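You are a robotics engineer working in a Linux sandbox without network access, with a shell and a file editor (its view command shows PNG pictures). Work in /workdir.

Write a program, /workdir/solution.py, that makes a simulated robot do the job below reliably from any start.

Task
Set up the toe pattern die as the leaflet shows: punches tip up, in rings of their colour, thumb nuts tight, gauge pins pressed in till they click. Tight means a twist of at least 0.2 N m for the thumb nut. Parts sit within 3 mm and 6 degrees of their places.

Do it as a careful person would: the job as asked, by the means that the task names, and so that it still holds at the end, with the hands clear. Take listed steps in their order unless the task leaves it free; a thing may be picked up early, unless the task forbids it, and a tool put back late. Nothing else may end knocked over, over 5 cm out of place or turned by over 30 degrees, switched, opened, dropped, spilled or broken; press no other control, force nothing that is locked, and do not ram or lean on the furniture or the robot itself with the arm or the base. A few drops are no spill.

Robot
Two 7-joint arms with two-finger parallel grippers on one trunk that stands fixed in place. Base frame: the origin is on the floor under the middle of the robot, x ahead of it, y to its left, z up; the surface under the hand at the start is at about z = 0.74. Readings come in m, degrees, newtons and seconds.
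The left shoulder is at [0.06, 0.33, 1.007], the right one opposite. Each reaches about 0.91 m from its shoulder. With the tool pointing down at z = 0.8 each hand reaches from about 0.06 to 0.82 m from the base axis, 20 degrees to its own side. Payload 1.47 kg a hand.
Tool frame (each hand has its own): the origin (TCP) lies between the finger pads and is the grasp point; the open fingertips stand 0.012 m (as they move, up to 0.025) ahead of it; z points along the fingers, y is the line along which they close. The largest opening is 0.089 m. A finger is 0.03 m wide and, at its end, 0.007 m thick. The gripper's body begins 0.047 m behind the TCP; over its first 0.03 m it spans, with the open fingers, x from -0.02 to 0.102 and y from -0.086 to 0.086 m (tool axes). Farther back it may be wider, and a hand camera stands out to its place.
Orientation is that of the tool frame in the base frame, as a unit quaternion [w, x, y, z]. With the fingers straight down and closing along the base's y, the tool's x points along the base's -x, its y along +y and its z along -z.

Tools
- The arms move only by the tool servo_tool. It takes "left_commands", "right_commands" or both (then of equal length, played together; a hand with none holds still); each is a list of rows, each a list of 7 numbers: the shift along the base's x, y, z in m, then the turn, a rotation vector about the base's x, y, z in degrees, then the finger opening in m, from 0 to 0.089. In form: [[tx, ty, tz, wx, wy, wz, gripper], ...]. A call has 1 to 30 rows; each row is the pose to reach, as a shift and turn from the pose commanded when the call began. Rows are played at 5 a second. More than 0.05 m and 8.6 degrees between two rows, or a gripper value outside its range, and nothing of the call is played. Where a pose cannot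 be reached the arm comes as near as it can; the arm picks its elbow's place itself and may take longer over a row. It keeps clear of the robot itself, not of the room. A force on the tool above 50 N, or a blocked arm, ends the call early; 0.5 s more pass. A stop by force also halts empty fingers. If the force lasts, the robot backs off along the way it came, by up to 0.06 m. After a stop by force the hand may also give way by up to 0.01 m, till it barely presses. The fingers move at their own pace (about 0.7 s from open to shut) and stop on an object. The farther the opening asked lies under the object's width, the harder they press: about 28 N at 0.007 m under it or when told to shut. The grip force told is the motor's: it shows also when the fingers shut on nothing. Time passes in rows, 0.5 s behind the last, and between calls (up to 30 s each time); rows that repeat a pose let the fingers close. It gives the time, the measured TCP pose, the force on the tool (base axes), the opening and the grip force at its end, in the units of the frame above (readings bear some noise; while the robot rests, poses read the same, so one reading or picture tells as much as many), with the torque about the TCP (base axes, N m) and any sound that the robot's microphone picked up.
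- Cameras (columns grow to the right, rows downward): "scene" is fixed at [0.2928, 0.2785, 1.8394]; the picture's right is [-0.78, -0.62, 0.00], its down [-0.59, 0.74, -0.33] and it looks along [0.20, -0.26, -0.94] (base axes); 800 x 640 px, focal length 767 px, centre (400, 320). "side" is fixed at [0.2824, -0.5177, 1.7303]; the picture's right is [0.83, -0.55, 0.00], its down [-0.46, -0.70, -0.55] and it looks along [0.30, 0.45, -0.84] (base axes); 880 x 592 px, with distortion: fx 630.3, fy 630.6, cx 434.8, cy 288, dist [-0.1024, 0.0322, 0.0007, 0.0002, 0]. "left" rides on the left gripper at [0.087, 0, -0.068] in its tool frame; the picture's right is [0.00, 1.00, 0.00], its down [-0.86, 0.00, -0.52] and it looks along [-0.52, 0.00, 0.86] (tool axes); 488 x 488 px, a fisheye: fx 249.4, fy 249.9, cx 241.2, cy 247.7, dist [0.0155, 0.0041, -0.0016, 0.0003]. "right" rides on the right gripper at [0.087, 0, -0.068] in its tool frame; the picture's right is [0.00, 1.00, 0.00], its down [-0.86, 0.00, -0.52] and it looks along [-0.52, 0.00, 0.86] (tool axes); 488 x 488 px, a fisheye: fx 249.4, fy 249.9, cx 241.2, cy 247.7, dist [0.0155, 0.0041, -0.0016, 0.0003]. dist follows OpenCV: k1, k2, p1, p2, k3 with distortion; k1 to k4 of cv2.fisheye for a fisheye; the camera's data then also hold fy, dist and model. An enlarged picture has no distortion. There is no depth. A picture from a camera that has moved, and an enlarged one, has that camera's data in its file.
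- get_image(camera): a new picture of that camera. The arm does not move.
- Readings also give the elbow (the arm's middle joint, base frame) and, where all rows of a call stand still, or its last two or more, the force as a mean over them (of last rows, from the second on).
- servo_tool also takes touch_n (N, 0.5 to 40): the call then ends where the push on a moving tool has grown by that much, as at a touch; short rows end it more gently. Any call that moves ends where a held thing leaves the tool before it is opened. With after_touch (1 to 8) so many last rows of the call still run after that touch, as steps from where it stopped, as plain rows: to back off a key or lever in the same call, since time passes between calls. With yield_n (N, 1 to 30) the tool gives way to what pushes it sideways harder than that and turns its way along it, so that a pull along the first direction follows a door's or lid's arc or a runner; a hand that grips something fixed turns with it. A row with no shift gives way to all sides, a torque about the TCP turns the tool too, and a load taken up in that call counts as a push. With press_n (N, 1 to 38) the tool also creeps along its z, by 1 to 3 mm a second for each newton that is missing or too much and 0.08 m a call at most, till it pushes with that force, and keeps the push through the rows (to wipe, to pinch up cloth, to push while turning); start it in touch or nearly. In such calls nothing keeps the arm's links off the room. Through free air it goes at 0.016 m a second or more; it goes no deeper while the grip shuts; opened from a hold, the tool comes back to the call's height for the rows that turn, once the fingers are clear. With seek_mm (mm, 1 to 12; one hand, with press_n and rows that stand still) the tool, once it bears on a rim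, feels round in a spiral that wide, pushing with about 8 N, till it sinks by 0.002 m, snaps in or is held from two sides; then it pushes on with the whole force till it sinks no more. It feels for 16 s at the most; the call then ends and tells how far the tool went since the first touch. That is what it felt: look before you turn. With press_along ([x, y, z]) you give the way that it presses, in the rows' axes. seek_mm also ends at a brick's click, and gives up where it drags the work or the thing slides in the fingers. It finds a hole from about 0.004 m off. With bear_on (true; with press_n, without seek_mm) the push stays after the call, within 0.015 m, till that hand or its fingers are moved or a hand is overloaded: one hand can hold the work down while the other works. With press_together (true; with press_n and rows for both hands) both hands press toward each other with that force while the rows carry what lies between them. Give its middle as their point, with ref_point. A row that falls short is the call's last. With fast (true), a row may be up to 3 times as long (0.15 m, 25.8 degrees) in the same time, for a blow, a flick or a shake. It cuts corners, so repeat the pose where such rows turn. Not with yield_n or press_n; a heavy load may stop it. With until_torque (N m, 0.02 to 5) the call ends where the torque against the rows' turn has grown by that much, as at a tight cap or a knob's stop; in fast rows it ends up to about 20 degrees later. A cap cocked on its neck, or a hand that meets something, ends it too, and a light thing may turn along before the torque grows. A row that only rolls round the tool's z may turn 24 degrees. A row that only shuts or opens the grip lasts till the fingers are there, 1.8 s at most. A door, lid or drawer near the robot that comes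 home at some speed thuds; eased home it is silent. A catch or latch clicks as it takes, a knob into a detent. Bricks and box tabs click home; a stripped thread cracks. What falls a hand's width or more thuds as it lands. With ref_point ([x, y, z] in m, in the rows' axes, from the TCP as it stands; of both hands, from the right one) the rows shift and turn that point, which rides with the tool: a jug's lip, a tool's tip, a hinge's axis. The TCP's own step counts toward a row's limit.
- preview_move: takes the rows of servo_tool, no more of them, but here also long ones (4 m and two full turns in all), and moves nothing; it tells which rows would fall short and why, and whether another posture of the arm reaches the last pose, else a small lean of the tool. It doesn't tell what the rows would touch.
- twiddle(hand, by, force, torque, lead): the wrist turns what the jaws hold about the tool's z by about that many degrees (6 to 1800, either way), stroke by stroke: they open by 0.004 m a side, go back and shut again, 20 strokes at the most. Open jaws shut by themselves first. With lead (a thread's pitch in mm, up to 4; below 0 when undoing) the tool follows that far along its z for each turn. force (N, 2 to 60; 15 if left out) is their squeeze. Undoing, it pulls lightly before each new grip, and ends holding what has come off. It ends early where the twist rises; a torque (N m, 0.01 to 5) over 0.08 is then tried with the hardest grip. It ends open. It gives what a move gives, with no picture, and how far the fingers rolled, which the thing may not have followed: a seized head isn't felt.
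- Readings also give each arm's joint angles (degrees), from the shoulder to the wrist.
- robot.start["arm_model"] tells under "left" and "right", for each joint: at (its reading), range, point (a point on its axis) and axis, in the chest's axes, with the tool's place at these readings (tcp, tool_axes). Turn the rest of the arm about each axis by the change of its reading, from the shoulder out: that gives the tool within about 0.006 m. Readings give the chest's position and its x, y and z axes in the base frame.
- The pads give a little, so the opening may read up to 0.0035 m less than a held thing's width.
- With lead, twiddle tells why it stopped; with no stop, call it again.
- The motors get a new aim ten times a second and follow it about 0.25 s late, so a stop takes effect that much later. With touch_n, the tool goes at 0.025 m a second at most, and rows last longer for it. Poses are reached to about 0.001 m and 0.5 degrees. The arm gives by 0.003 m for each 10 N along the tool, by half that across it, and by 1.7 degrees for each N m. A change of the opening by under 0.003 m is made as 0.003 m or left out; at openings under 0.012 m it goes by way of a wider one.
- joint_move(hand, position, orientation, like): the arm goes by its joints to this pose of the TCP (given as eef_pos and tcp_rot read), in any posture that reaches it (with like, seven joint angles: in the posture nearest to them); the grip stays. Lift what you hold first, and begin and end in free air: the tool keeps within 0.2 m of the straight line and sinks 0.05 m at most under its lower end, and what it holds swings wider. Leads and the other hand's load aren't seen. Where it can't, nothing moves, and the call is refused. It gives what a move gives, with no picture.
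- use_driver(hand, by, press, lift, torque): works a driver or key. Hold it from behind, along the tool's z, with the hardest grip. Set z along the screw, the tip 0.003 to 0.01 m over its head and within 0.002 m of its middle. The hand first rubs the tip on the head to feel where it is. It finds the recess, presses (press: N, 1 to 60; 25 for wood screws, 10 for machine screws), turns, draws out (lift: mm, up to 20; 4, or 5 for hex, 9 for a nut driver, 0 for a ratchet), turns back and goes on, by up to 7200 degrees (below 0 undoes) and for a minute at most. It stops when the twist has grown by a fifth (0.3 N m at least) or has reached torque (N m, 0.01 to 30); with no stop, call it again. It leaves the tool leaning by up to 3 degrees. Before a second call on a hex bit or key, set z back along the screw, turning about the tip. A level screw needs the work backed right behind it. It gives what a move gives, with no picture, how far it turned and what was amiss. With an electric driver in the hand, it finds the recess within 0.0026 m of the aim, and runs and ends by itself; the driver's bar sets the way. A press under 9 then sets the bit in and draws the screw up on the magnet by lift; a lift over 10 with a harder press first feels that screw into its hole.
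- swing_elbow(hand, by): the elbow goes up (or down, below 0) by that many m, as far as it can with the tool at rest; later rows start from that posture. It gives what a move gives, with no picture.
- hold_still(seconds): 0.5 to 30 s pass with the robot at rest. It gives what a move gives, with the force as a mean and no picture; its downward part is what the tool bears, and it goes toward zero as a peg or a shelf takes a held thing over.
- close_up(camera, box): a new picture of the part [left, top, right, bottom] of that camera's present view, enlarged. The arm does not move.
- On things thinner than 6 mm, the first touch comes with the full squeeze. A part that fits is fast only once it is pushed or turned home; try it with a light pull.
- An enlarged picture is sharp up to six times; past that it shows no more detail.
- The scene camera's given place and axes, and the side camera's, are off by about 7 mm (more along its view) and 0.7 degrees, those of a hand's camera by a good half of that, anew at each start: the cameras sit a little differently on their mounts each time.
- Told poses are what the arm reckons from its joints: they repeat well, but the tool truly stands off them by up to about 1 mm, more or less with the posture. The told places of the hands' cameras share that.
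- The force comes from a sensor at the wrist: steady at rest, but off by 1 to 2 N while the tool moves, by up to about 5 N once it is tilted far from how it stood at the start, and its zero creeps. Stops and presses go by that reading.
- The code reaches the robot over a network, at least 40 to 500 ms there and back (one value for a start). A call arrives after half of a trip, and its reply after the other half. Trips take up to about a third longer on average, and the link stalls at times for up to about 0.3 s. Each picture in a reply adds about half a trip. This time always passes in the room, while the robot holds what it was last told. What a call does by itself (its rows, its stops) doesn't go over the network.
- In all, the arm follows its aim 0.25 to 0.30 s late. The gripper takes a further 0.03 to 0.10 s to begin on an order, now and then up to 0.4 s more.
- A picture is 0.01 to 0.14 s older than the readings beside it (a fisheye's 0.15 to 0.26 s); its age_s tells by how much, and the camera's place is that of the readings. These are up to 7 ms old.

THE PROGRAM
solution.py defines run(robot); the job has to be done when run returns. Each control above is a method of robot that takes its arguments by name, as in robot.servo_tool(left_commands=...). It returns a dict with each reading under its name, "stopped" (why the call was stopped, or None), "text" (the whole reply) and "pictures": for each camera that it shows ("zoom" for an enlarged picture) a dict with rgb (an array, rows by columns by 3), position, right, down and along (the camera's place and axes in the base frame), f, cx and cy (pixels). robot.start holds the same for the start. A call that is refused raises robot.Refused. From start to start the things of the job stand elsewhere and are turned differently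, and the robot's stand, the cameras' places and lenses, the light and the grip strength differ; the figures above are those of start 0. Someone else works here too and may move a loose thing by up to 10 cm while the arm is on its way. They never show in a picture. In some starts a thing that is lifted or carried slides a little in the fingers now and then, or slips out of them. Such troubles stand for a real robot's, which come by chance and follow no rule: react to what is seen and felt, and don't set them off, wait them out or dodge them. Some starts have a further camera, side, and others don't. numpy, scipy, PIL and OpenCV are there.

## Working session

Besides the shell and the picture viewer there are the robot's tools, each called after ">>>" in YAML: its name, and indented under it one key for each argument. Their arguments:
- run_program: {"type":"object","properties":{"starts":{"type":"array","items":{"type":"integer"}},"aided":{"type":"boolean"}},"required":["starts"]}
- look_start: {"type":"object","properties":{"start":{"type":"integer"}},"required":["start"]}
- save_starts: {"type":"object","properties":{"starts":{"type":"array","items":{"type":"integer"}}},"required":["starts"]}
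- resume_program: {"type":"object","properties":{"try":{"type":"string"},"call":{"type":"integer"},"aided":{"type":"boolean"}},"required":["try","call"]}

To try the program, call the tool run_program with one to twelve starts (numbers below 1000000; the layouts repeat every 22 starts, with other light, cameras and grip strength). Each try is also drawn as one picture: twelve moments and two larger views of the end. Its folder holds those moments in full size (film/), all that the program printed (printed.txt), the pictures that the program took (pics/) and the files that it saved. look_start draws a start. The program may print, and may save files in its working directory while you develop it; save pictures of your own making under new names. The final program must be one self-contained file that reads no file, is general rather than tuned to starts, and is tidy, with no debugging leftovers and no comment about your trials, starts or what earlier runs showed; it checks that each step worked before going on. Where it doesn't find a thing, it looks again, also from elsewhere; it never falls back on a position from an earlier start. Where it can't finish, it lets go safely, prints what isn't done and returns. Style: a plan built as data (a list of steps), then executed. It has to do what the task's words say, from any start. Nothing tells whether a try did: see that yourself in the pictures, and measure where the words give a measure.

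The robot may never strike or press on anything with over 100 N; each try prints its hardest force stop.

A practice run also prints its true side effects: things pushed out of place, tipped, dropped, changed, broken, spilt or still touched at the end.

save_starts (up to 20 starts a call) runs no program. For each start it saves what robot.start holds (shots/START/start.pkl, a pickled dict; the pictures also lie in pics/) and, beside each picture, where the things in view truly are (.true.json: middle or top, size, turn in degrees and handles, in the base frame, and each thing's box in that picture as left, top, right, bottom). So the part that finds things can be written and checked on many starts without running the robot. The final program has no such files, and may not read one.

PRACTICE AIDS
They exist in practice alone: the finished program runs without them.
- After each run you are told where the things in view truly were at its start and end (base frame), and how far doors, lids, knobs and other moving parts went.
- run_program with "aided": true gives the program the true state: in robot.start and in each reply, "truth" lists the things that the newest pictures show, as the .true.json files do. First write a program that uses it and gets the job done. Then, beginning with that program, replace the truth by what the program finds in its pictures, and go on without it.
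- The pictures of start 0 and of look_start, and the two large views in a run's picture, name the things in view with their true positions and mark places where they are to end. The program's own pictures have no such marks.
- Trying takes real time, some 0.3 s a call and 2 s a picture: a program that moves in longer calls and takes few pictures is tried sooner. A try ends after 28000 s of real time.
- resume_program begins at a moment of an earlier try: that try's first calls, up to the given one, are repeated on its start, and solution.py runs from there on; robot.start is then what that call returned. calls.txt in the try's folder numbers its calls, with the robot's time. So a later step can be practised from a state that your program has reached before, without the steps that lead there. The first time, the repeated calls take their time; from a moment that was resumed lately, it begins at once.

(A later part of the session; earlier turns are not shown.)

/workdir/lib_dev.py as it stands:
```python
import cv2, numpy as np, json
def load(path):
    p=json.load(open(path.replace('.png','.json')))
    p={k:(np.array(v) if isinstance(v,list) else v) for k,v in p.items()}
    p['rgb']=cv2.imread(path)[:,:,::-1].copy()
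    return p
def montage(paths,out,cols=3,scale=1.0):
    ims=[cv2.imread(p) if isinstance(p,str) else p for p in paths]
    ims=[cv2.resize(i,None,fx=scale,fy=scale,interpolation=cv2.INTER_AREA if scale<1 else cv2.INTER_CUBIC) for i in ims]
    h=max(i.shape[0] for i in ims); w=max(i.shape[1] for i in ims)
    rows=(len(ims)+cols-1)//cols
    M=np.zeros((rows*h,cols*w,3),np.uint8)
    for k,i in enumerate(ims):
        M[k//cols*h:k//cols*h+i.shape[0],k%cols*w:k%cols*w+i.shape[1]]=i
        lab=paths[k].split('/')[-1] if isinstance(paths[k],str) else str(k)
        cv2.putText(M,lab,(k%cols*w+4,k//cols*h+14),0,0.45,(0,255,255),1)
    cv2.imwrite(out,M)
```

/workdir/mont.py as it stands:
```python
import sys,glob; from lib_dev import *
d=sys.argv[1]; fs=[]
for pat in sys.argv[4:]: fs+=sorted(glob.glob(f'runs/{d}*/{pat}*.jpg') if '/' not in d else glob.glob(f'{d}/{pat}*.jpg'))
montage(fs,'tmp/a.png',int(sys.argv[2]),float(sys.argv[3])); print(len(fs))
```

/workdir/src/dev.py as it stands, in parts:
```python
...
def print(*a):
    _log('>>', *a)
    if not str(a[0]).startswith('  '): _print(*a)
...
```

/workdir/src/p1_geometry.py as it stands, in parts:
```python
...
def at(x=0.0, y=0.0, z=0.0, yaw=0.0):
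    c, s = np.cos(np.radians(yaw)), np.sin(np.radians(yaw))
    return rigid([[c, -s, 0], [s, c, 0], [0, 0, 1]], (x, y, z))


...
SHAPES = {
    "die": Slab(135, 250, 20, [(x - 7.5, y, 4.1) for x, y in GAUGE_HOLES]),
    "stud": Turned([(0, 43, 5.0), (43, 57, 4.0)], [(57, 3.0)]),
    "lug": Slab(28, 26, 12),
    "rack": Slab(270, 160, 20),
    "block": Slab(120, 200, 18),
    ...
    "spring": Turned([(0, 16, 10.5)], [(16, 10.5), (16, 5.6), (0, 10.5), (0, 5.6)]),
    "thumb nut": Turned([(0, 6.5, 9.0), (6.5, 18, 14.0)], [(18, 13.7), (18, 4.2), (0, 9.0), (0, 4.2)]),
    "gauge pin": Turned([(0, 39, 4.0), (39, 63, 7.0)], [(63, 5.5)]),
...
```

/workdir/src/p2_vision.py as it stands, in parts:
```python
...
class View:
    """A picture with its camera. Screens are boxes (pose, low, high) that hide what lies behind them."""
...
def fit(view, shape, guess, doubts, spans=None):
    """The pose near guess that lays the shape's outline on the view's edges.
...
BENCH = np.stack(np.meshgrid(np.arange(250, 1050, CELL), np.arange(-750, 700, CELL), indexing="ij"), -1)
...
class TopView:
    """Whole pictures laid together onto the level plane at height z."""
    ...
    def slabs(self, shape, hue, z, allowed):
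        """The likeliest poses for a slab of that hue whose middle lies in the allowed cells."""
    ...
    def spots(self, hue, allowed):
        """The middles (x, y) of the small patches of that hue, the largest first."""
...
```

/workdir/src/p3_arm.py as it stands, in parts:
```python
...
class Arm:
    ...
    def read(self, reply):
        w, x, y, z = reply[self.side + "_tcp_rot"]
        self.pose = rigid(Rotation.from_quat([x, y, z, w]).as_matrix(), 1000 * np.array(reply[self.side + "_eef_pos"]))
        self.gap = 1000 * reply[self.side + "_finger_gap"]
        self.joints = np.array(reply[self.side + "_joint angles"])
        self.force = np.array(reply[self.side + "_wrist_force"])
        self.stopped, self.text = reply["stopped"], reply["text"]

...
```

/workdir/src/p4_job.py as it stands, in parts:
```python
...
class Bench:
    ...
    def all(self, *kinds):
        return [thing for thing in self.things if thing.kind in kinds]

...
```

>>> run_program:
  starts: [0]

```text
start 0: the program ran to its end; ended at 161 s after 80 calls; force stops 0; side effects: none; picture: runs/013_start0/film.png
truly, at the start (base frame, m): backing plate middle [0.619, 0.324, 0.762], turned -63.0 degrees; punch holder middle [0.699, 0.365, 0.769], turned -63.0 degrees; stripper plate middle [0.539, 0.283, 0.763], turned -63.0 degrees; large punch middle [0.57, -0.307, 0.765], turned -90.0 degrees; medium punch middle [0.53, -0.227, 0.765], turned -90.0 degrees; medium punch middle [0.57, -0.347, 0.765], turned -90.0 degrees; medium punch middle [0.61, -0.267, 0.765], turned -90.0 degrees; medium punch middle [0.53, -0.387, 0.765], turned -90.0 degrees; small punch middle [0.53, -0.267, 0.765], turned -90.0 degrees; small punch middle [0.53, -0.307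, 0.765], turned -90.0 degrees; small punch middle [0.53, -0.347, 0.765], turned -90.0 degrees; small punch middle [0.57, -0.227, 0.765], turned -90.0 degrees; small punch middle [0.57, -0.267, 0.765], turned -90.0 degrees; small punch middle [0.57, -0.387, 0.765], turned -90.0 degrees; urethane spring middle [0.72, 0.017, 0.748], turned 61.0 degrees; urethane spring middle [0.685, -0.157, 0.748], turned 120.0 degrees
truly, at the end (base frame, m): backing plate middle [0.619, 0.324, 0.762], turned -63.0 degrees; punch holder middle [0.699, 0.365, 0.769], turned -63.0 degrees; stripper plate middle [0.539, 0.283, 0.763], turned -63.0 degrees; large punch middle [0.57, -0.307, 0.765], turned -90.0 degrees; medium punch middle [0.53, -0.227, 0.765], turned -90.0 degrees; medium punch middle [0.57, -0.347, 0.765], turned -90.0 degrees; medium punch middle [0.61, -0.267, 0.765], turned -90.0 degrees; medium punch middle [0.53, -0.387, 0.765], turned -90.0 degrees; small punch middle [0.53, -0.267, 0.765], turned -90.0 degrees; small punch middle [0.53, -0.307, 0.765], turned -90.0 degrees; small punch middle [0.53, -0.347, 0.765], turned -90.0 degrees; small punch middle [0.57, -0.227, 0.765], turned -90.0 degrees; small punch middle [0.57, -0.267, 0.765], turned -90.0 degrees; small punch middle [0.57, -0.387, 0.765], turned -90.0 degrees; urethane spring middle [0.72, 0.017, 0.748], turned 61.0 degrees; urethane spring middle [0.685, -0.157, 0.748], turned 120.0 degrees
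left [ 0.1   0.18  3.6   0.2   0.03  0.14 -1.04  0.47  0.   -0.02 -0.02 -0.08] 0.1083378218225975
right [ 0.17  0.86 -0.76  0.02  0.16  0.56  0.82 -0.62  0.   -0.02 -0.   -0.48] 0.08947895903223942
gauge pin (55, 45) right 4.9 [15.  4.  0.]
touch at 7.524070102187281 [ 1.   0.2 -0.1]
pin at -9.229046818951787 [-0.5 -1.5 22.3] ht_finger_force: 27.5
right_joint angles: [16.1, 61.0, 28.6, 56.9, -28.2, 61.9, 12.8]
right_elbow: [0.3211, -0.229, 1.1089]
right joints allow a turn about the tool's z of: [180.0, -190.0]
chest position: [-0.0006, 0.0001, 1.007]
chest axes: [[1.0, 0.0, 0.0005], [0.0, 1.0, 0.0], [-0.0005, 0.0, 1.0]]
before 0.8809523809523809 [0.6 0.3 6.8]
tips touch -1.3233133686521796 [ 0.2 -0.3 -0.3]
pressed 10 -2.123313368652248 [ 1.8 -0.3 10.1] ['time: 109.4']
pressed 20 -10.423313368652202 [ 5.   1.9 17.9] ['time: 112.2']
pressed 35 -54.02331336865211 [-3.1 -2.4 25.4] ['time: 115.0']
gauge pin (55, -45) right 3.1 [-0. -0.  0.]
touch at 7.844864276918983 [ 1.5  0.4 -1.6]
before 0.8452380952380952 [ 0.6 -0.4  7.4]
tips touch 0.17852467923444237 [ 0.1 -0.1  0.3]
pressed 10 -0.32147532076544394 [ 0.1 -0.3 10.3] ['time: 149.4']
pressed 20 -0.9214753207655804 [-0.2  0.  19.3] ['time: 152.2']
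pressed 35 -1.4214753207654667 [-4.3 -2.3 33.5] ['time: 155.0']
```

```bash
cd /workdir; grep -n -i "click\|sound\|heard\|micro" runs/013_start0/log.txt runs/012_start0/log.txt | head; sed -n '/state 18/,$p' runs/013_start0/log.txt | grep -v "aim err" | cut -c1-330; python3 mont.py 013 4 0.8 f00[4-9]*gauge
```

```text
==== state 18 at call 33, real 60 s, cpu 10 s
>> gauge pin (55, 45) right 4.9 [15.  4.  0.]
  #34 t81 servo r 7  p[610.3, -227.5, 860.4] g29.6 F[0.2, -0.2, -0.2] j[-19, 24, 32, 108, -17, 47, 7] ey-0.36 
  #35 close_up {'camera': 'right', 'box': [205, 202, 273, 303]}
    f0035_040_gauge_pin sup 0.88/78 at [610.41, -226.96, 744.82] yaw -0.02 d [-0.51, 0.29, -0.18, -0.13, 0.29, 0.0]
  #36 t82 servo r 1  p[610.3, -226.5, 837.2] g29.6 F[0.2, -0.1, 0.1] j[-18, 26, 31, 109, -19, 44, 8] ey-0.36 
  #37 t84 servo r 2 {'touch_n': 5} p[609.6, -227.2, 815.0] g29.6 F[0.1, -0.1, -0.1] j[-17, 29, 30, 110, -21, 42, 9] ey-0.36 
  #38 t86 servo r 3  p[609.7, -227.2, 815.1] g14.1 F[-0.1, -0.1, 0.2] j[-17, 29, 30, 110, -21, 42, 9] ey-0.36 
  #39 t87 servo r 3  p[609.9, -226.8, 837.1] g14.1 F[0.3, -0.2, -0.6] j[-17, 26, 31, 109, -19, 44, 8] ey-0.36 
>>   setting [ 0. 15.  0.]
  #40 t92 servo r 17  p[672.5, 34.1, 855.5] g14.1 F[0.0, -0.1, -0.4] j[16, 57, 30, 54, -27, 69, 12] ey-0.23 
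  #41 close_up {'camera': 'right', 'box': [197, 226, 279, 357]}
    f0041_041_gauge_pin sup 0.88/95 at [673.77, 33.79, 785.26] yaw 29.70 d [-0.31, -0.58, 0.03, -0.32, 0.11, 0.0]
  #42 close_up {'camera': 'right', 'box': [95, 148, 406, 385]}
    f0042_042_die sup 0.91/150 at [625.25, -10.4, 739.89] yaw -0.28 d [-0.44, 0.19, -0.11, -0.07, -0.0, -0.02]
  #43 t94 servo r 4  p[672.5, 34.4, 834.3] g14.1 F[-0.1, 0.0, -0.3] j[15, 58, 29, 55, -27, 66, 12] ey-0.23 
>>   miss [0.52 0.22 0.22]
  #44 t96 servo r 2 {'touch_n': 8} p[673.3, 34.7, 822.6] g14.1 F[1.0, 0.2, -0.1] j[15, 59, 29, 56, -27, 65, 12] ey-0.23 ["stopped in row 2 (right hand): the force on the tool changed by as much as was asked; the commanded pose now lies on the row's line, as far along as the tool got"]
>> touch at 7.524070102187281 [ 1.   0.2 -0.1]
  #45 t99 servo r 10 {'press_n': 30, 'press_along': [0, 0, -1]} p[677.9, 37.7, 805.8] g13.7 F[-0.5, -1.5, 22.3] j[16, 61, 28, 56, -28, 61, 12] ey-0.23 
>> pin at -9.229046818951787 [-0.5 -1.5 22.3] ht_finger_force: 27.5
right_joint angles: [16.1, 61.0, 28.6, 56.9, -28.2, 61.9, 12.8]
right_elbow: [0.3211, -0.229, 1.1089]
right joints allow a turn about the tool's z of: [180.0, -190.0]
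chest position: [-0.0006, 0.0001, 1.007]
chest axes: [[1.0, 0.0, 0.0005], [0.0, 1.0, 0.0], [-0.0005, 0.0, 1.0]]
  #46 t101 servo r 3  p[677.7, 37.7, 805.8] g22.1 F[0.2, -0.5, 0.0] j[16, 60, 28, 57, -28, 61, 12] ey-0.23 
  #47 t103 servo r 4  p[673.1, 34.7, 829.2] g22.5 F[0.0, -0.2, -0.2] j[16, 58, 28, 56, -26, 65, 12] ey-0.23 
  #48 close_up {'camera': 'right', 'box': [204, 220, 277, 338]}
    f0048_043_gauge_pin sup 0.88/84 at [673.44, 34.8, 751.63] yaw 14.68 d [0.56, 0.28, 6.79, -1.48, 2.89, 0.0]
>> before 0.8809523809523809 [0.6 0.3 6.8]
  #49 t105 servo r 5  p[675.9, 36.7, 847.3] g14.1 F[0.3, -0.2, -0.5] j[23, 68, 27, 32, -25, 82, 7] ey-0.19 
  #50 t107 servo r 2 {'touch_n': 4} p[676.4, 36.7, 837.6] g14.1 F[0.2, -0.3, -0.3] j[22, 68, 26, 34, -25, 80, 8] ey-0.20 ["stopped in row 1 (right hand): the force on the tool changed by as much as was asked; the commanded pose now lies on the row's line, as far along as the tool got"]
>> tips touch -1.3233133686521796 [ 0.2 -0.3 -0.3]
  #51 t109 servo r 10 {'press_n': 10, 'press_along': [0, 0, -1]} p[678.1, 38.1, 836.8] g13.7 F[1.8, -0.3, 10.1] j[22, 68, 26, 35, -25, 79, 8] ey-0.20 
>> pressed 10 -2.123313368652248 [ 1.8 -0.3 10.1] ['time: 109.4']
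  #52 t112 servo r 10 {'press_n': 20, 'press_along': [0, 0, -1]} p[681.5, 39.6, 828.5] g13.7 F[5.0, 1.9, 17.9] j[21, 68, 26, 37, -25, 76, 8] ey-0.20 
>> pressed 20 -10.423313368652202 [ 5.   1.9 17.9] ['time: 112.2']
  #53 t115 servo r 10 {'press_n': 35, 'press_along': [0, 0, -1]} p[680.0, 38.7, 784.9] g13.2 F[-3.1, -2.4, 25.4] j[22, 71, 25, 37, -25, 73, 8] ey-0.20 
>> pressed 35 -54.02331336865211 [-3.1 -2.4 25.4] ['time: 115.0']
  #54 t116 servo r 2  p[680.0, 38.7, 784.9] g13.2 F[2.7, 1.0, 12.7] j[21, 71, 25, 38, -25, 73, 8] ey-0.20 
  #55 t118 servo r 4  p[679.6, 38.6, 785.0] g30.0 F[0.1, -0.5, -0.1] j[21, 70, 25, 38, -25, 73, 9] ey-0.20 
  #56 t120 servo r 4  p[676.0, 37.1, 816.7] g30.0 F[0.1, -0.5, -0.3] j[22, 69, 25, 35, -24, 78, 8] ey-0.20 
  #57 close_up {'camera': 'right', 'box': [207, 227, 277, 353]}
    f0057_044_gauge_pin sup 0.06/80 at [672.89, 34.6, 745.23] yaw 14.73 d [-0.02, 0.24, 0.39, 0.76, 0.39, -0.0]
>>   seated 0.06 [-0.   0.2  0.4]
==== state 19 at call 57, real 97 s, cpu 11 s
>> gauge pin (55, -45) right 3.1 [-0. -0.  0.]
  #58 t124 servo r 15  p[610.6, -387.6, 860.6] g30.0 F[0.1, -0.2, -0.2] j[-24, 23, 21, 105, -10, 52, 0] ey-0.38 
  #59 close_up {'camera': 'right', 'box': [208, 197, 267, 294]}
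    f0059_045_gauge_pin sup 0.92/78 at [610.3, -386.74, 745.11] yaw -0.02 d [-0.56, 0.52, 0.11, -0.03, 0.05, -0.0]
  #60 t126 servo r 1  p[610.9, -386.6, 838.3] g30.0 F[0.3, -0.1, -0.1] j[-24, 25, 20, 106, -11, 49, 1] ey-0.38 
  #61 t128 servo r 2 {'touch_n': 5} p[610.1, -386.3, 815.2] g30.0 F[0.0, -0.5, 0.0] j[-23, 28, 19, 107, -12, 46, 2] ey-0.39 
  #62 t129 servo r 3  p[610.1, -386.4, 815.3] g14.1 F[0.3, -0.5, 0.1] j[-23, 28, 19, 107, -12, 46, 2] ey-0.39 
  #63 t131 servo r 3  p[610.8, -387.0, 837.9] g14.1 F[0.2, -0.4, -0.7] j[-26, 26, 22, 106, -12, 49, 2] ey-0.39 
>>   setting [ 0.2 30.   0. ]
  #64 t135 servo r 20  p[672.6, -56.5, 854.9] g14.1 F[0.5, -0.4, -0.6] j[6, 50, 29, 66, -23, 69, 5] ey-0.27 
  #65 close_up {'camera': 'right', 'box': [196, 220, 278, 356]}
    f0065_046_gauge_pin sup 0.98/84 at [672.24, -56.51, 784.34] yaw 30.02 d [-0.52, 0.17, -0.37, 0.08, 0.53, -0.0]
  #66 close_up {'camera': 'right', 'box': [30, 98, 350, 357]}
    f0066_047_die sup 0.89/145 at [625.27, -10.19, 739.75] yaw -0.35 d [-0.42, 0.4, -0.25, -0.0, -0.17, -0.1]
  #67 t138 servo r 4  p[672.1, -56.3, 834.7] g14.1 F[0.1, -0.3, -0.4] j[6, 51, 28, 68, -24, 65, 5] ey-0.28 
>>   miss [-0.13 -0.38  0.25]
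  #68 t140 servo r 2 {'touch_n': 8} p[673.2, -55.5, 823.3] g14.1 F[1.5, 0.4, -1.6] j[6, 52, 28, 68, -24, 64, 5] ey-0.28 ["stopped in row 2 (right hand): the force on the tool changed by as much as was asked; the commanded pose now lies on the row's line, as far along as the tool got"]
>> touch at 7.844864276918983 [ 1.5  0.4 -1.6]
  #69 t141 servo r 3  p[673.2, -55.6, 824.2] g21.6 F[0.3, -0.2, -0.3] j[6, 52, 28, 68, -24, 64, 5] ey-0.28 
  #70 t143 servo r 4  p[672.7, -55.3, 869.1] g21.6 F[0.1, -0.2, -0.2] j[6, 49, 29, 66, -22, 69, 4] ey-0.28 
  #71 close_up {'camera': 'right', 'box': [213, 198, 263, 283]}
    f0071_048_gauge_pin sup 0.85/84 at [673.17, -55.49, 752.33] yaw 29.65 d [0.61, -0.36, 7.43, 0.2, 0.93, -0.0]
>> before 0.8452380952380952 [ 0.6 -0.4  7.4]
  #72 t145 servo r 5  p[674.3, -55.0, 848.2] g0.0 F[0.3, -0.1, -0.2] j[7, 51, 28, 65, -23, 68, 4] ey-0.27 
  #73 t147 servo r 2 {'touch_n': 4} p[675.3, -54.4, 839.9] g0.0 F[0.1, -0.1, 0.3] j[7, 52, 27, 65, -23, 68, 4] ey-0.27 ["stopped in row 1 (right hand): the force on the tool changed by as much as was asked; the commanded pose now lies on the row's line, as far along as the tool got"]
>> tips touch 0.17852467923444237 [ 0.1 -0.1  0.3]
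  #74 t149 servo r 10 {'press_n': 10, 'press_along': [0, 0, -1]} p[676.5, -53.8, 839.4] g0.0 F[0.1, -0.3, 10.3] j[7, 52, 27, 65, -23, 67, 5] ey-0.27 
>> pressed 10 -0.32147532076544394 [ 0.1 -0.3 10.3] ['time: 149.4']
  #75 t152 servo r 10 {'press_n': 20, 'press_along': [0, 0, -1]} p[678.3, -52.1, 838.8] g0.0 F[-0.2, 0.0, 19.3] j[7, 52, 27, 65, -23, 66, 5] ey-0.27 
>> pressed 20 -0.9214753207655804 [-0.2  0.  19.3] ['time: 152.2']
  #76 t155 servo r 10 {'press_n': 35, 'press_along': [0, 0, -1]} p[680.1, -51.1, 838.3] g0.0 F[-4.3, -2.3, 33.5] j[8, 52, 27, 65, -23, 66, 5] ey-0.27 
>> pressed 35 -1.4214753207654667 [-4.3 -2.3 33.5] ['time: 155.0']
  #77 t156 servo r 2  p[678.7, -52.2, 838.2] g0.0 F[-2.1, -0.7, 22.0] j[7, 52, 27, 65, -23, 66, 5] ey-0.27 
  #78 t159 servo r 4  p[677.8, -52.8, 838.4] g30.0 F[0.4, -0.4, -0.1] j[7, 51, 27, 66, -23, 66, 4] ey-0.27 
  #79 t160 servo r 4  p[674.7, -54.7, 863.9] g30.0 F[0.3, -0.3, -0.3] j[8, 50, 27, 63, -22, 70, 4] ey-0.27 
  #80 close_up {'camera': 'right', 'box': [214, 203, 260, 286]}
    f0080_049_gauge_pin sup 0.71/82 at [673.17, -55.34, 750.2] yaw 29.65 d [0.68, -0.23, 5.31, 0.23, 1.96, -0.0]
>>   seated 0.71 [ 0.7 -0.2  5.3]
7
```

View /workdir/runs/013_start0/film.png

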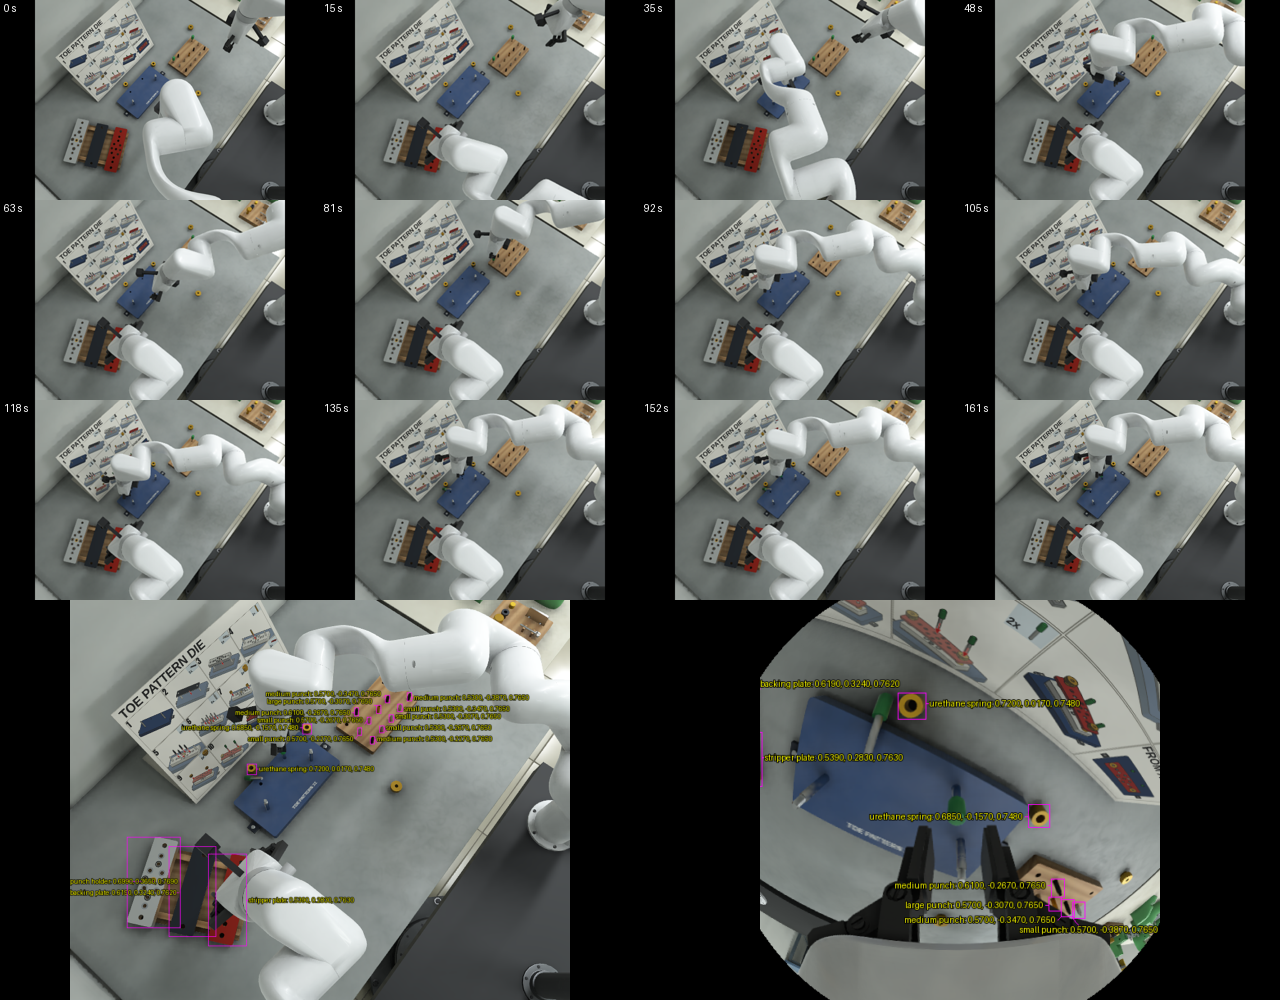

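```bash
cd /workdir; sed -n '/#44 /,/#50 /p;/#73 /,$p' runs/013_start0/log.txt | grep "#\|aim err" | cut -c1-200; sed -n '44,50p;74,82p' runs/013_start0/calls.txt | cut -c1-400
```

```text
  #44 t96 servo r 2 {'touch_n': 8} p[673.3, 34.7, 822.6] g14.1 F[1.0, 0.2, -0.1] j[15, 59, 29, 56, -27, 65, 12] ey-0.23 ["stopped in row 2 (right hand): the force on the tool changed by as much as was
      aim err [1.3, 0.4, -0.0, 0.0, 0.1, 0.1]
  #45 t99 servo r 10 {'press_n': 30, 'press_along': [0, 0, -1]} p[677.9, 37.7, 805.8] g13.7 F[-0.5, -1.5, 22.3] j[16, 61, 28, 56, -28, 61, 12] ey-0.23 
      aim err [0.0, 0.0, 0.0, 0.0, 0.0, 0.0]
  #46 t101 servo r 3  p[677.7, 37.7, 805.8] g22.1 F[0.2, -0.5, 0.0] j[16, 60, 28, 57, -28, 61, 12] ey-0.23 
      aim err [-0.2, 0.0, 0.0, 0.0, 0.1, -0.0]
  #47 t103 servo r 4  p[673.1, 34.7, 829.2] g22.5 F[0.0, -0.2, -0.2] j[16, 58, 28, 56, -26, 65, 12] ey-0.23 
      aim err [0.0, 0.0, 0.0, 0.0, 0.0, 0.0]
  #48 close_up {'camera': 'right', 'box': [204, 220, 277, 338]}
  #49 t105 servo r 5  p[675.9, 36.7, 847.3] g14.1 F[0.3, -0.2, -0.5] j[23, 68, 27, 32, -25, 82, 7] ey-0.19 
      aim err [-0.2, -0.5, 0.3, 0.1, 0.1, -0.1]
  #50 t107 servo r 2 {'touch_n': 4} p[676.4, 36.7, 837.6] g14.1 F[0.2, -0.3, -0.3] j[22, 68, 26, 34, -25, 80, 8] ey-0.20 ["stopped in row 1 (right hand): the force on the tool changed by as much as wa
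  #73 t147 servo r 2 {'touch_n': 4} p[675.3, -54.4, 839.9] g0.0 F[0.1, -0.1, 0.3] j[7, 52, 27, 65, -23, 68, 4] ey-0.27 ["stopped in row 1 (right hand): the force on the tool changed by as much as was 
      aim err [1.3, 0.8, -0.0, 0.1, -0.1, 0.1]
  #74 t149 servo r 10 {'press_n': 10, 'press_along': [0, 0, -1]} p[676.5, -53.8, 839.4] g0.0 F[0.1, -0.3, 10.3] j[7, 52, 27, 65, -23, 67, 5] ey-0.27 
      aim err [0.0, 0.0, 0.0, 0.0, 0.0, 0.0]
  #75 t152 servo r 10 {'press_n': 20, 'press_along': [0, 0, -1]} p[678.3, -52.1, 838.8] g0.0 F[-0.2, 0.0, 19.3] j[7, 52, 27, 65, -23, 66, 5] ey-0.27 
      aim err [0.0, 0.0, 0.0, 0.0, 0.0, 0.0]
  #76 t155 servo r 10 {'press_n': 35, 'press_along': [0, 0, -1]} p[680.1, -51.1, 838.3] g0.0 F[-4.3, -2.3, 33.5] j[8, 52, 27, 65, -23, 66, 5] ey-0.27 
      aim err [0.0, 0.0, 0.0, 0.0, 0.0, 0.0]
  #77 t156 servo r 2  p[678.7, -52.2, 838.2] g0.0 F[-2.1, -0.7, 22.0] j[7, 52, 27, 65, -23, 66, 5] ey-0.27 
      aim err [0.0, 0.0, 0.0, 0.0, 0.0, 0.0]
  #78 t159 servo r 4  p[677.8, -52.8, 838.4] g30.0 F[0.4, -0.4, -0.1] j[7, 51, 27, 66, -23, 66, 4] ey-0.27 
      aim err [-0.8, -0.5, 0.2, 0.0, 0.0, 0.0]
  #79 t160 servo r 4  p[674.7, -54.7, 863.9] g30.0 F[0.3, -0.3, -0.3] j[8, 50, 27, 63, -22, 70, 4] ey-0.27 
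      aim err [0.0, 0.0, 0.0, 0.0, 0.0, 0.0]
  #80 close_up {'camera': 'right', 'box': [214, 203, 260, 286]}
44 95.8 s servo_tool
45 98.7 s servo_tool
46 101.1 s servo_tool
47 102.7 s servo_tool
48 102.9 s close_up
49 105.0 s servo_tool
50 106.6 s servo_tool
74 149.4 s servo_tool
75 152.2 s servo_tool
76 155.0 s servo_tool
77 156.2 s servo_tool
78 158.8 s servo_tool
79 160.4 s servo_tool
80 160.7 s close_up
```

```bash
cd /workdir; cat > solution.py <<'EOF'
import numpy as np
def run(robot):
    def show(r):
        print({k:v for k,v in r.items() if k not in ('pictures','text') and not k.startswith(('left','chest','right_j','right_el'))})
        print([l for l in r['text'].split('\n') if not l.startswith(('left','chest','right_j','right_el', 'right_t', 'right_ee','right_w','right_f'))])
    for f in (10,20,26,32,38):
        show(robot.servo_tool(right_commands=[[0,0,0,0,0,0,0]]*12, press_n=f, press_along=[0,0,-1]))
    for k in range(6):
        show(robot.servo_tool(right_commands=[[0,0,0.01,0,0,0,0]]*4))
EOF
```

```text
(no output)
```

>>> resume_program:
  try: "runs/013_start0"
  call: 73

```text
start 0: the program ran to its end; ended at 172 s after 11 calls; force stops 0; side effects: none; picture: runs/014_start0/film.png
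truly, at the start (base frame, m): backing plate middle [0.619, 0.324, 0.762], turned -63.0 degrees; punch holder middle [0.699, 0.365, 0.769], turned -63.0 degrees; stripper plate middle [0.539, 0.283, 0.763], turned -63.0 degrees; large punch middle [0.57, -0.307, 0.765], turned -90.0 degrees; medium punch middle [0.53, -0.227, 0.765], turned -90.0 degrees; medium punch middle [0.57, -0.347, 0.765], turned -90.0 degrees; medium punch middle [0.61, -0.267, 0.765], turned -90.0 degrees; medium punch middle [0.53, -0.387, 0.765], turned -90.0 degrees; small punch middle [0.53, -0.267, 0.765], turned -90.0 degrees; small punch middle [0.53, -0.307, 0.765], turned -90.0 degrees; small punch middle [0.53, -0.347, 0.765], turned -90.0 degrees; small punch middle [0.57, -0.227, 0.765], turned -90.0 degrees; small punch middle [0.57, -0.267, 0.765], turned -90.0 degrees; small punch middle [0.57, -0.387, 0.765], turned -90.0 degrees; urethane spring middle [0.72, 0.017, 0.748], turned 61.0 degrees; urethane spring middle [0.685, -0.157, 0.748], turned 120.0 degrees
truly, at the end (base frame, m): backing plate middle [0.619, 0.324, 0.762], turned -63.0 degrees; punch holder middle [0.699, 0.365, 0.769], turned -63.0 degrees; stripper plate middle [0.539, 0.283, 0.763], turned -63.0 degrees; large punch middle [0.57, -0.307, 0.765], turned -90.0 degrees; medium punch middle [0.53, -0.227, 0.765], turned -90.0 degrees; medium punch middle [0.57, -0.347, 0.765], turned -90.0 degrees; medium punch middle [0.61, -0.267, 0.765], turned -90.0 degrees; medium punch middle [0.53, -0.387, 0.765], turned -90.0 degrees; small punch middle [0.53, -0.267, 0.765], turned -90.0 degrees; small punch middle [0.53, -0.307, 0.765], turned -90.0 degrees; small punch middle [0.53, -0.347, 0.765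], turned -90.0 degrees; small punch middle [0.57, -0.227, 0.765], turned -90.0 degrees; small punch middle [0.57, -0.267, 0.765], turned -90.0 degrees; small punch middle [0.57, -0.387, 0.765], turned -90.0 degrees; urethane spring middle [0.72, 0.017, 0.748], turned 61.0 degrees; urethane spring middle [0.685, -0.157, 0.748], turned 120.0 degrees
: [190.0, -190.0]"]
{'stopped': None, 'time': 165.7, 'right_eef_pos': [0.6762, -0.0538, 0.8349], 'right_tcp_rot': [-0.002, 0.966, 0.26, 0.003], 'right_wrist_force': [-0.9, -0.6, 12.1], 'right_mean force': [-1.07, -0.57, 12.47], 'right_torque': [0.0, 0.14, 0.02], 'right_finger_gap': 0.0, 'right_finger_force': 22.8, "right joints allow a turn about the tool's z of": [190.0, -190.0], 'heard': 'snap'}
['time: 165.7', 'right_mean force: [-1.07, -0.57, 12.47]', "right joints allow a turn about the tool's z of: [190.0, -190.0]", 'heard: snap']
{'stopped': None, 'time': 167.3, 'right_eef_pos': [0.6746, -0.0553, 0.8349], 'right_tcp_rot': [-0.001, 0.966, 0.26, -0.001], 'right_wrist_force': [0.2, 0.0, 0.3], 'right_mean force': [0.29, 0.05, 0.82], 'right_torque': [0.01, 0.08, -0.01], 'right_finger_gap': 0.0, 'right_finger_force': 22.9, "right joints allow a turn about the tool's z of": [190.0, -190.0]}
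['time: 167.3', 'right_mean force: [0.29, 0.05, 0.82]', "right joints allow a turn about the tool's z of: [190.0, -190.0]"]
{'stopped': None, 'time': 168.9, 'right_eef_pos': [0.6747, -0.0549, 0.8453], 'right_tcp_rot': [-0.001, 0.966, 0.26, -0.001], 'right_wrist_force': [0.3, -0.3, -0.6], 'right_mean force': [0.29, -0.28, -0.42], 'right_torque': [0.03, 0.04, -0.01], 'right_finger_gap': 0.0, 'right_finger_force': 22.7, "right joints allow a turn about the tool's z of": [190.0, -190.0]}
['time: 168.9', 'right_mean force: [0.29, -0.28, -0.42]', "right joints allow a turn about the tool's z of: [190.0, -190.0]"]
{'stopped': None, 'time': 170.5, 'right_eef_pos': [0.675, -0.0549, 0.8553], 'right_tcp_rot': [-0.001, 0.966, 0.26, -0.001], 'right_wrist_force': [0.3, -0.4, -0.4], 'right_mean force': [0.31, -0.36, -0.23], 'right_torque': [0.05, 0.04, -0.01], 'right_finger_gap': 0.0, 'right_finger_force': 22.6, "right joints allow a turn about the tool's z of": [190.0, -190.0]}
['time: 170.5', 'right_mean force: [0.31, -0.36, -0.23]', "right joints allow a turn about the tool's z of: [190.0, -190.0]"]
{'stopped': None, 'time': 172.1, 'right_eef_pos': [0.6746, -0.0552, 0.8657], 'right_tcp_rot': [-0.001, 0.966, 0.26, -0.001], 'right_wrist_force': [0.4, -0.3, -0.7], 'right_mean force': [0.26, -0.37, -0.43], 'right_torque': [0.04, 0.06, -0.01], 'right_finger_gap': 0.0, 'right_finger_force': 22.8, "right joints allow a turn about the tool's z of": [190.0, -190.0]}
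['time: 172.1', 'right_mean force: [0.26, -0.37, -0.43]', "right joints allow a turn about the tool's z of: [190.0, -190.0]"]
```

```bash
cd /workdir; cat runs/014_start0/printed.txt | grep "^{" | sed "s/'right_tcp_rot[^]]*]//; s/\"right joints[^]]*]//" | cut -c1-330
```

```text
{'stopped': None, 'time': 149.8, 'right_eef_pos': [0.6765, -0.0539, 0.8393], , 'right_wrist_force': [-0.3, -0.4, 9.2], 'right_mean force': [-0.14, -0.31, 8.66], 'right_torque': [0.05, 0.1, 0.0], 'right_finger_gap': 0.0, 'right_finger_force': 21.5, }
{'stopped': None, 'time': 153.0, 'right_eef_pos': [0.6782, -0.0522, 0.8386], , 'right_wrist_force': [-1.1, -0.3, 20.4], 'right_mean force': [-1.56, -0.49, 18.42], 'right_torque': [0.02, 0.16, 0.02], 'right_finger_gap': 0.0, 'right_finger_force': 22.1, }
{'stopped': None, 'time': 156.2, 'right_eef_pos': [0.6793, -0.0517, 0.8385], , 'right_wrist_force': [-2.6, -0.8, 26.5], 'right_mean force': [-3.09, -1.19, 25.28], 'right_torque': [-0.02, 0.22, 0.02], 'right_finger_gap': 0.0, 'right_finger_force': 21.7, }
{'stopped': None, 'time': 159.4, 'right_eef_pos': [0.6798, -0.0512, 0.8382], , 'right_wrist_force': [-6.4, -2.3, 32.9], 'right_mean force': [-5.32, -2.09, 31.33], 'right_torque': [-0.09, 0.33, 0.04], 'right_finger_gap': 0.0, 'right_finger_force': 22.1, }
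{'stopped': None, 'time': 162.6, 'right_eef_pos': [0.6803, -0.0507, 0.8379], , 'right_wrist_force': [-7.9, -3.1, 38.9], 'right_mean force': [-7.35, -2.85, 37.22], 'right_torque': [-0.12, 0.41, 0.02], 'right_finger_gap': 0.0, 'right_finger_force': 22.5, }
{'stopped': None, 'time': 164.1, 'right_eef_pos': [0.6792, -0.0513, 0.8379], , 'right_wrist_force': [-3.4, -1.0, 26.5], 'right_mean force': [-3.22, -0.89, 26.77], 'right_torque': [-0.03, 0.25, 0.05], 'right_finger_gap': 0.0, 'right_finger_force': 21.8, }
{'stopped': None, 'time': 165.7, 'right_eef_pos': [0.6762, -0.0538, 0.8349], , 'right_wrist_force': [-0.9, -0.6, 12.1], 'right_mean force': [-1.07, -0.57, 12.47], 'right_torque': [0.0, 0.14, 0.02], 'right_finger_gap': 0.0, 'right_finger_force': 22.8, , 'heard': 'snap'}
{'stopped': None, 'time': 167.3, 'right_eef_pos': [0.6746, -0.0553, 0.8349], , 'right_wrist_force': [0.2, 0.0, 0.3], 'right_mean force': [0.29, 0.05, 0.82], 'right_torque': [0.01, 0.08, -0.01], 'right_finger_gap': 0.0, 'right_finger_force': 22.9, }
{'stopped': None, 'time': 168.9, 'right_eef_pos': [0.6747, -0.0549, 0.8453], , 'right_wrist_force': [0.3, -0.3, -0.6], 'right_mean force': [0.29, -0.28, -0.42], 'right_torque': [0.03, 0.04, -0.01], 'right_finger_gap': 0.0, 'right_finger_force': 22.7, }
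{'stopped': None, 'time': 170.5, 'right_eef_pos': [0.675, -0.0549, 0.8553], , 'right_wrist_force': [0.3, -0.4, -0.4], 'right_mean force': [0.31, -0.36, -0.23], 'right_torque': [0.05, 0.04, -0.01], 'right_finger_gap': 0.0, 'right_finger_force': 22.6, }
{'stopped': None, 'time': 172.1, 'right_eef_pos': [0.6746, -0.0552, 0.8657], , 'right_wrist_force': [0.4, -0.3, -0.7], 'right_mean force': [0.26, -0.37, -0.43], 'right_torque': [0.04, 0.06, -0.01], 'right_finger_gap': 0.0, 'right_finger_force': 22.8, }
```

```bash
cd /workdir; head -c 1500 tmp/k2.py; echo; echo ------; head -c 1800 tmp/v2.py; echo -----; head -c 1500 tmp/t6.py; ls *.pkl *.json *.npy 2>/dev/null; ls
```

```text
import sys,pickle,json,time; sys.path.insert(0,'.')
from lib_dev import *
exec(open('src/p1_geometry.py').read()+open('src/p2_vision.py').read())
ims=[]
for s in (3,6,15,19):
    V=[View(p,screens=sc) for p,sc in pickle.load(open(f'runs/008_start{s}/survey.pkl','rb'))]
    dy={3:44,6:-108,15:-9,19:-62}[s]
    xs=np.arange(1100,150,-2.); ys=dy+np.arange(750,350,-2.)
    P=np.stack([*np.meshgrid(xs,ys,indexing='ij'),np.full((len(xs),len(ys)),740.)],-1)
    im=np.clip(V[0].colours(P)*1.3,0,255).astype(np.uint8)[...,::-1].copy()
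    for y in (600,650): cv2.line(im,(int((750-y)/2),0),(int((750-y)/2),30),(0,0,255)); cv2.line(im,(int((750-y)/2),300),(int((750-y)/2),330),(0,0,255))
    ims.append(im)
montage(ims,'tmp/a.png',4,1.5)

------
import sys; sys.path.insert(0,'.'); sys.path.insert(0,'tmp')
from t1 import *
A=pickle.load(open(f'runs/006_start0/log.pkl','rb'));B=pickle.load(open(f'runs/007_start0/log.pkl','rb'))
ims=[A[i]['pic']['rgb'][...,::-1].copy() for i in (2,8,10,13,21,23)]+[B[i]['pic']['rgb'][...,::-1].copy() for i in (0,1,2,3,5,7)]
montage(ims,'tmp/a.png',4,0.85)
montage([B[10]['pic']['rgb'][...,::-1].copy()],'tmp/b.png',1,1.5)
-----
import sys; sys.path.insert(0,'tmp')
from t1 import *
d=pickle.load(open('shots/0/start.pkl','rb'))
def ray(p,u,v):
    x=np.array([(u-p['cx'])/p['f'],(v-p['cy'])/p['f']])
    if 'dist' in p:
        x=cv2.undistortPoints(np.array([[[u,v]]],float),np.array([[p['f'],0,p['cx']],[0,p['fy'],p['cy']],[0,0,1]]),p['dist'])[0,0]
    r=x[0]*p['right']+x[1]*p['down']+p['along']; return p['position'],r/np.linalg.norm(r)
def tri(a,b):
    A=sum(np.eye(3)-np.outer(r,r) for _,r in(a,b)); B=sum((np.eye(3)-np.outer(r,r))@o for o,r in(a,b)); return np.linalg.solve(A,B)
sc,si=d['pictures']['scene'],d['pictures']['side']
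print('TL',tri(ray(sc,66,184),ray(si,521,80)),'BL',tri(ray(sc,202,325),ray(si,450,208)),'TR',tri(ray(sc,303,-3),ray(si,694,237)),'BR',tri(ray(sc,380,145),ray(si,583,366)))
ims=[]
for s in (4,6,7,12,16,19,13,3,11):
    d=pickle.load(open(f'shots/{s}/start.pkl','rb'))
    o=ortho(d['pictures']['side' if s in(12,19) else 'left'],0.74,0.1,1.15,-0.3,0.9,0.002)[...,::-1].copy()
    for y in np.arange(0.3,0.9,0.1): 
        u=int((0.9-y)/0.002); cv2.line(o,(u,0),(u,30),(0,0,255)); cv2.putText(o,'%.1f'%y,(u-10,45),0,0.45,(0,0,255))
    cv2.putText(o,f"{s} elbow {d['left_elbow']}",(10,510),0,0.6,(0,255,255))
    ims.append(o)
montage(ims,'tmp/a.png',3)
build.sh
lib_dev.py
mont.py
pics
runs
shots
solution.py
src
start0
tmp
```

```bash
cd /workdir; cat > tmp/lay.py <<'EOF'
import sys,pickle,json,glob; sys.path.insert(0,'.')
exec(open('src/p1_geometry.py').read()+open('src/p2_vision.py').read())
L={}
for s in range(22):
    T={}; views=[]
    for s2 in (s,s+22):
        try: d=pickle.load(open(f'shots/{s2}/start.pkl','rb'))
        except: continue
        views+=[View(p) for p in d['pictures'].values()]
        for f in glob.glob(f'shots/{s2}/pics/*.true.json'):
            for t in json.load(open(f))['things']:
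                T[(t['name'],tuple(t['centre']))]=t
    things=[(t['name'].replace('urethane ',''),1000*np.array(t['centre'][:2]),t['yaw']) for t in T.values()]
    die=None;best=0
    for v in views:
        for g in TopView([v],760).slabs(SHAPES['die'],'blue',740,(BENCH[...,0]>550)&(abs(BENCH[...,1])<200)):
            f=fit(v,SHAPES['die'],g,(10,10,1,.3,.3,5),(10,10,0,0,0,5))
            if f.support*f.shown>best: best=f.support*f.shown; die=f.pose
    nuts=[]
    for v in views:
        for sp in TopView([v],752).spots('yellow',(BENCH[...,1]>die[1,3]-600)&(BENCH[...,1]<die[1,3]+600)):
            fs={k:fit(v,SHAPES[k],at(*sp,740),(10,10,.5,.3,.3,0),(10,10,0,0,0,0)) for k in('spring','thumb nut')}
            p=fs['thumb nut']
            if p.support>0.6 and all(np.hypot(*(p.pose[:2,3]-t[1]))>28 for t in things) and all(np.hypot(*(p.pose[:2,3]-n))>25 for n in nuts): nuts.append(p.pose[:2,3])
    L[s]=dict(things=things,die=die,nuts=nuts)
    P=np.array([t[1] for t in things if 'punch' in t[0] and 'holder' not in t[0]]); py=[t[2] for t in things if t[0]=='small punch']
    g=lambda n:[(*t[1].round().astype(int).tolist(),int(t[2])) for t in things if t[0]==n]
    print(s,'die',die[:2,3].round().astype(int),'hold',g('punch holder'),'strip',g('stripper plate'),'blk',P.mean(0).round().astype(int) if len(P) else None,len(P),py[:1],'spr',[x[:2] for x in g('spring')],'nut',[n.round().astype(int).tolist() for n in nuts])
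pickle.dump(L,open('tmp/layouts.pkl','wb'))
EOF
python3 tmp/lay.py
```

```text
0 die [630 -15] hold [(699, 365, -63)] strip [(539, 283, -63)] blk [ 555 -303] 11 [-90.0] spr [(720, 17), (685, -157)] nut [[657, -443], [406, -159], [673, -471]]
1 die [678 -50] hold [(776, 267, -100)] strip [(599, 299, -100)] blk [ 612 -308] 16 [-90.0] spr [(427, -242), (709, -440)] nut [[757, -255], [780, 30]]
2 die [627  93] hold [(633, 370, -76)] strip [(458, 326, -76)] blk [ 542 -175] 11 [-87.0] spr [(722, 212), (428, 110)] nut [[741, -222], [527, -316]]
3 die [670  33] hold [(842, 391, -79)] strip [(665, 356, -79)] blk [ 550 -200] 11 [-84.0] spr [(702, -385), (627, -371)] nut [[808, -210], [671, -196]]
4 die [625 -57] hold [(612, 185, -97)] strip [(434, 206, -97)] blk [ 532 -324] 15 [-94.0] spr [(714, -380), (702, -507), (702, -506)] nut [[715, -105], [413, -318]]
5 die [669 -10] hold [(661, 337, -69)] strip [(494, 271, -69)] blk [ 607 -296] 11 [-90.0] spr [(743, -176), (851, -249)] nut [[507, -282], [783, -118]]
6 die [ 629 -112] hold [(647, 258, -68), (647, 257, -68)] strip [(480, 191, -68), (480, 190, -68)] blk [ 585 -371] 15 [-99.0] spr [(407, -228), (690, -624), (690, -625)] nut [[742, -487], [782, -413], [756, -404], [718, -478]]
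7 die [ 663 -113] hold [(647, 184, -79)] strip [(470, 150, -79)] blk [ 593 -382] 11 [-94.0] spr [(758, -161), (777, -320)] nut [[734, -442], [756, -235]]
8 die [623 -54] hold [(650, 280, -65)] strip [(486, 204, -65), (486, 205, -65)] blk [ 500 -380] 12 [-106.0] spr [(543, -155), (776, -391)] nut [[660, -317], [488, -138], [642, -298]]
9 die [642   0] hold [(657, 318, -81)] strip [(480, 290, -81)] blk [ 633 -303] 11 [-121.0] spr [(494, -67), (502, -153)] nut [[460, -242], [730, -112], [756, -118], [475, -276]]
10 die [679  36] hold [(699, 325, -72)] strip [(528, 271, -72)] blk [ 626 -273] 11 [-76.0] spr [(764, 56), (496, -189)] nut [[767, -160], [766, -58]]
11 die [725  49] hold [(736, 303, -102)] strip [(560, 340, -102)] blk [ 673 -293] 11 [-100.0] spr [(599, 62), (502, -207)] nut [[924, -327], [902, -195]]
12 die [677 -56] hold [(653, 215, -67)] strip [(488, 143, -67)] blk [ 529 -363] 11 [-124.0] spr [(700, -312), (810, -401)] nut [[761, -154], [484, -100]]
13 die [629  87] hold [(778, 424, -94)] strip [(598, 437, -94)] blk [ 473 -181] 11 [-91.0] spr [(534, 79), (751, -236)] nut [[699, -118], [726, 50]]
14 die [612  34] hold [(604, 324, -121)] strip [(449, 416, -121)] blk [ 478 -268] 11 [-90.0] spr [(484, 47), (406, -92)] nut [[499, -94], [641, -279]]
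15 die [673 -15] hold [(735, 303, -82)] strip [(557, 279, -82)] blk [ 567 -321] 11 [-77.0] spr [(927, -384), (756, -124)] nut [[806, -356], [731, -185], [829, -366]]
16 die [ 673 -101] hold [(757, 219, -78)] strip [(581, 181, -78)] blk [ 517 -411] 11 [-109.0] spr [(779, -117), (717, -611)] nut [[890, -345], [672, -496], [645, -512]]
17 die [736 -13] hold [(729, 318, -86)] strip [(550, 306, -86)] blk [ 693 -316] 11 [-80.0] spr [(815, 18), (826, -315)] nut [[748, -501], [626, -162]]
18 die [682  26] hold [(719, 359, -63)] strip [(558, 279, -63)] blk [ 584 -277] 11 [-91.0] spr [(557, 20), (497, -81)] nut [[770, -135], [761, -201]]
19 die [678 -50] hold [(757, 253, -96)] strip [(578, 273, -96)] blk [ 566 -360] 11 [-84.0] spr [(584, -69), (802, -527)] nut [[749, -264], [490, -178]]
20 die [623 -13] hold [(647, 365, -63)] strip [(487, 283, -63)] blk [ 443 -236] 11 [-118.0] spr [(804, -275), (526, 3)] nut [[835, -400], [657, -523], [627, -511], [804, -391]]
21 die [630 -22] hold [(813, 320, -88)] strip [(634, 314, -88)] blk [ 477 -308] 11 [-97.0] spr [(882, -335), (622, -375)] nut [[697, -177], [503, -184]]
```

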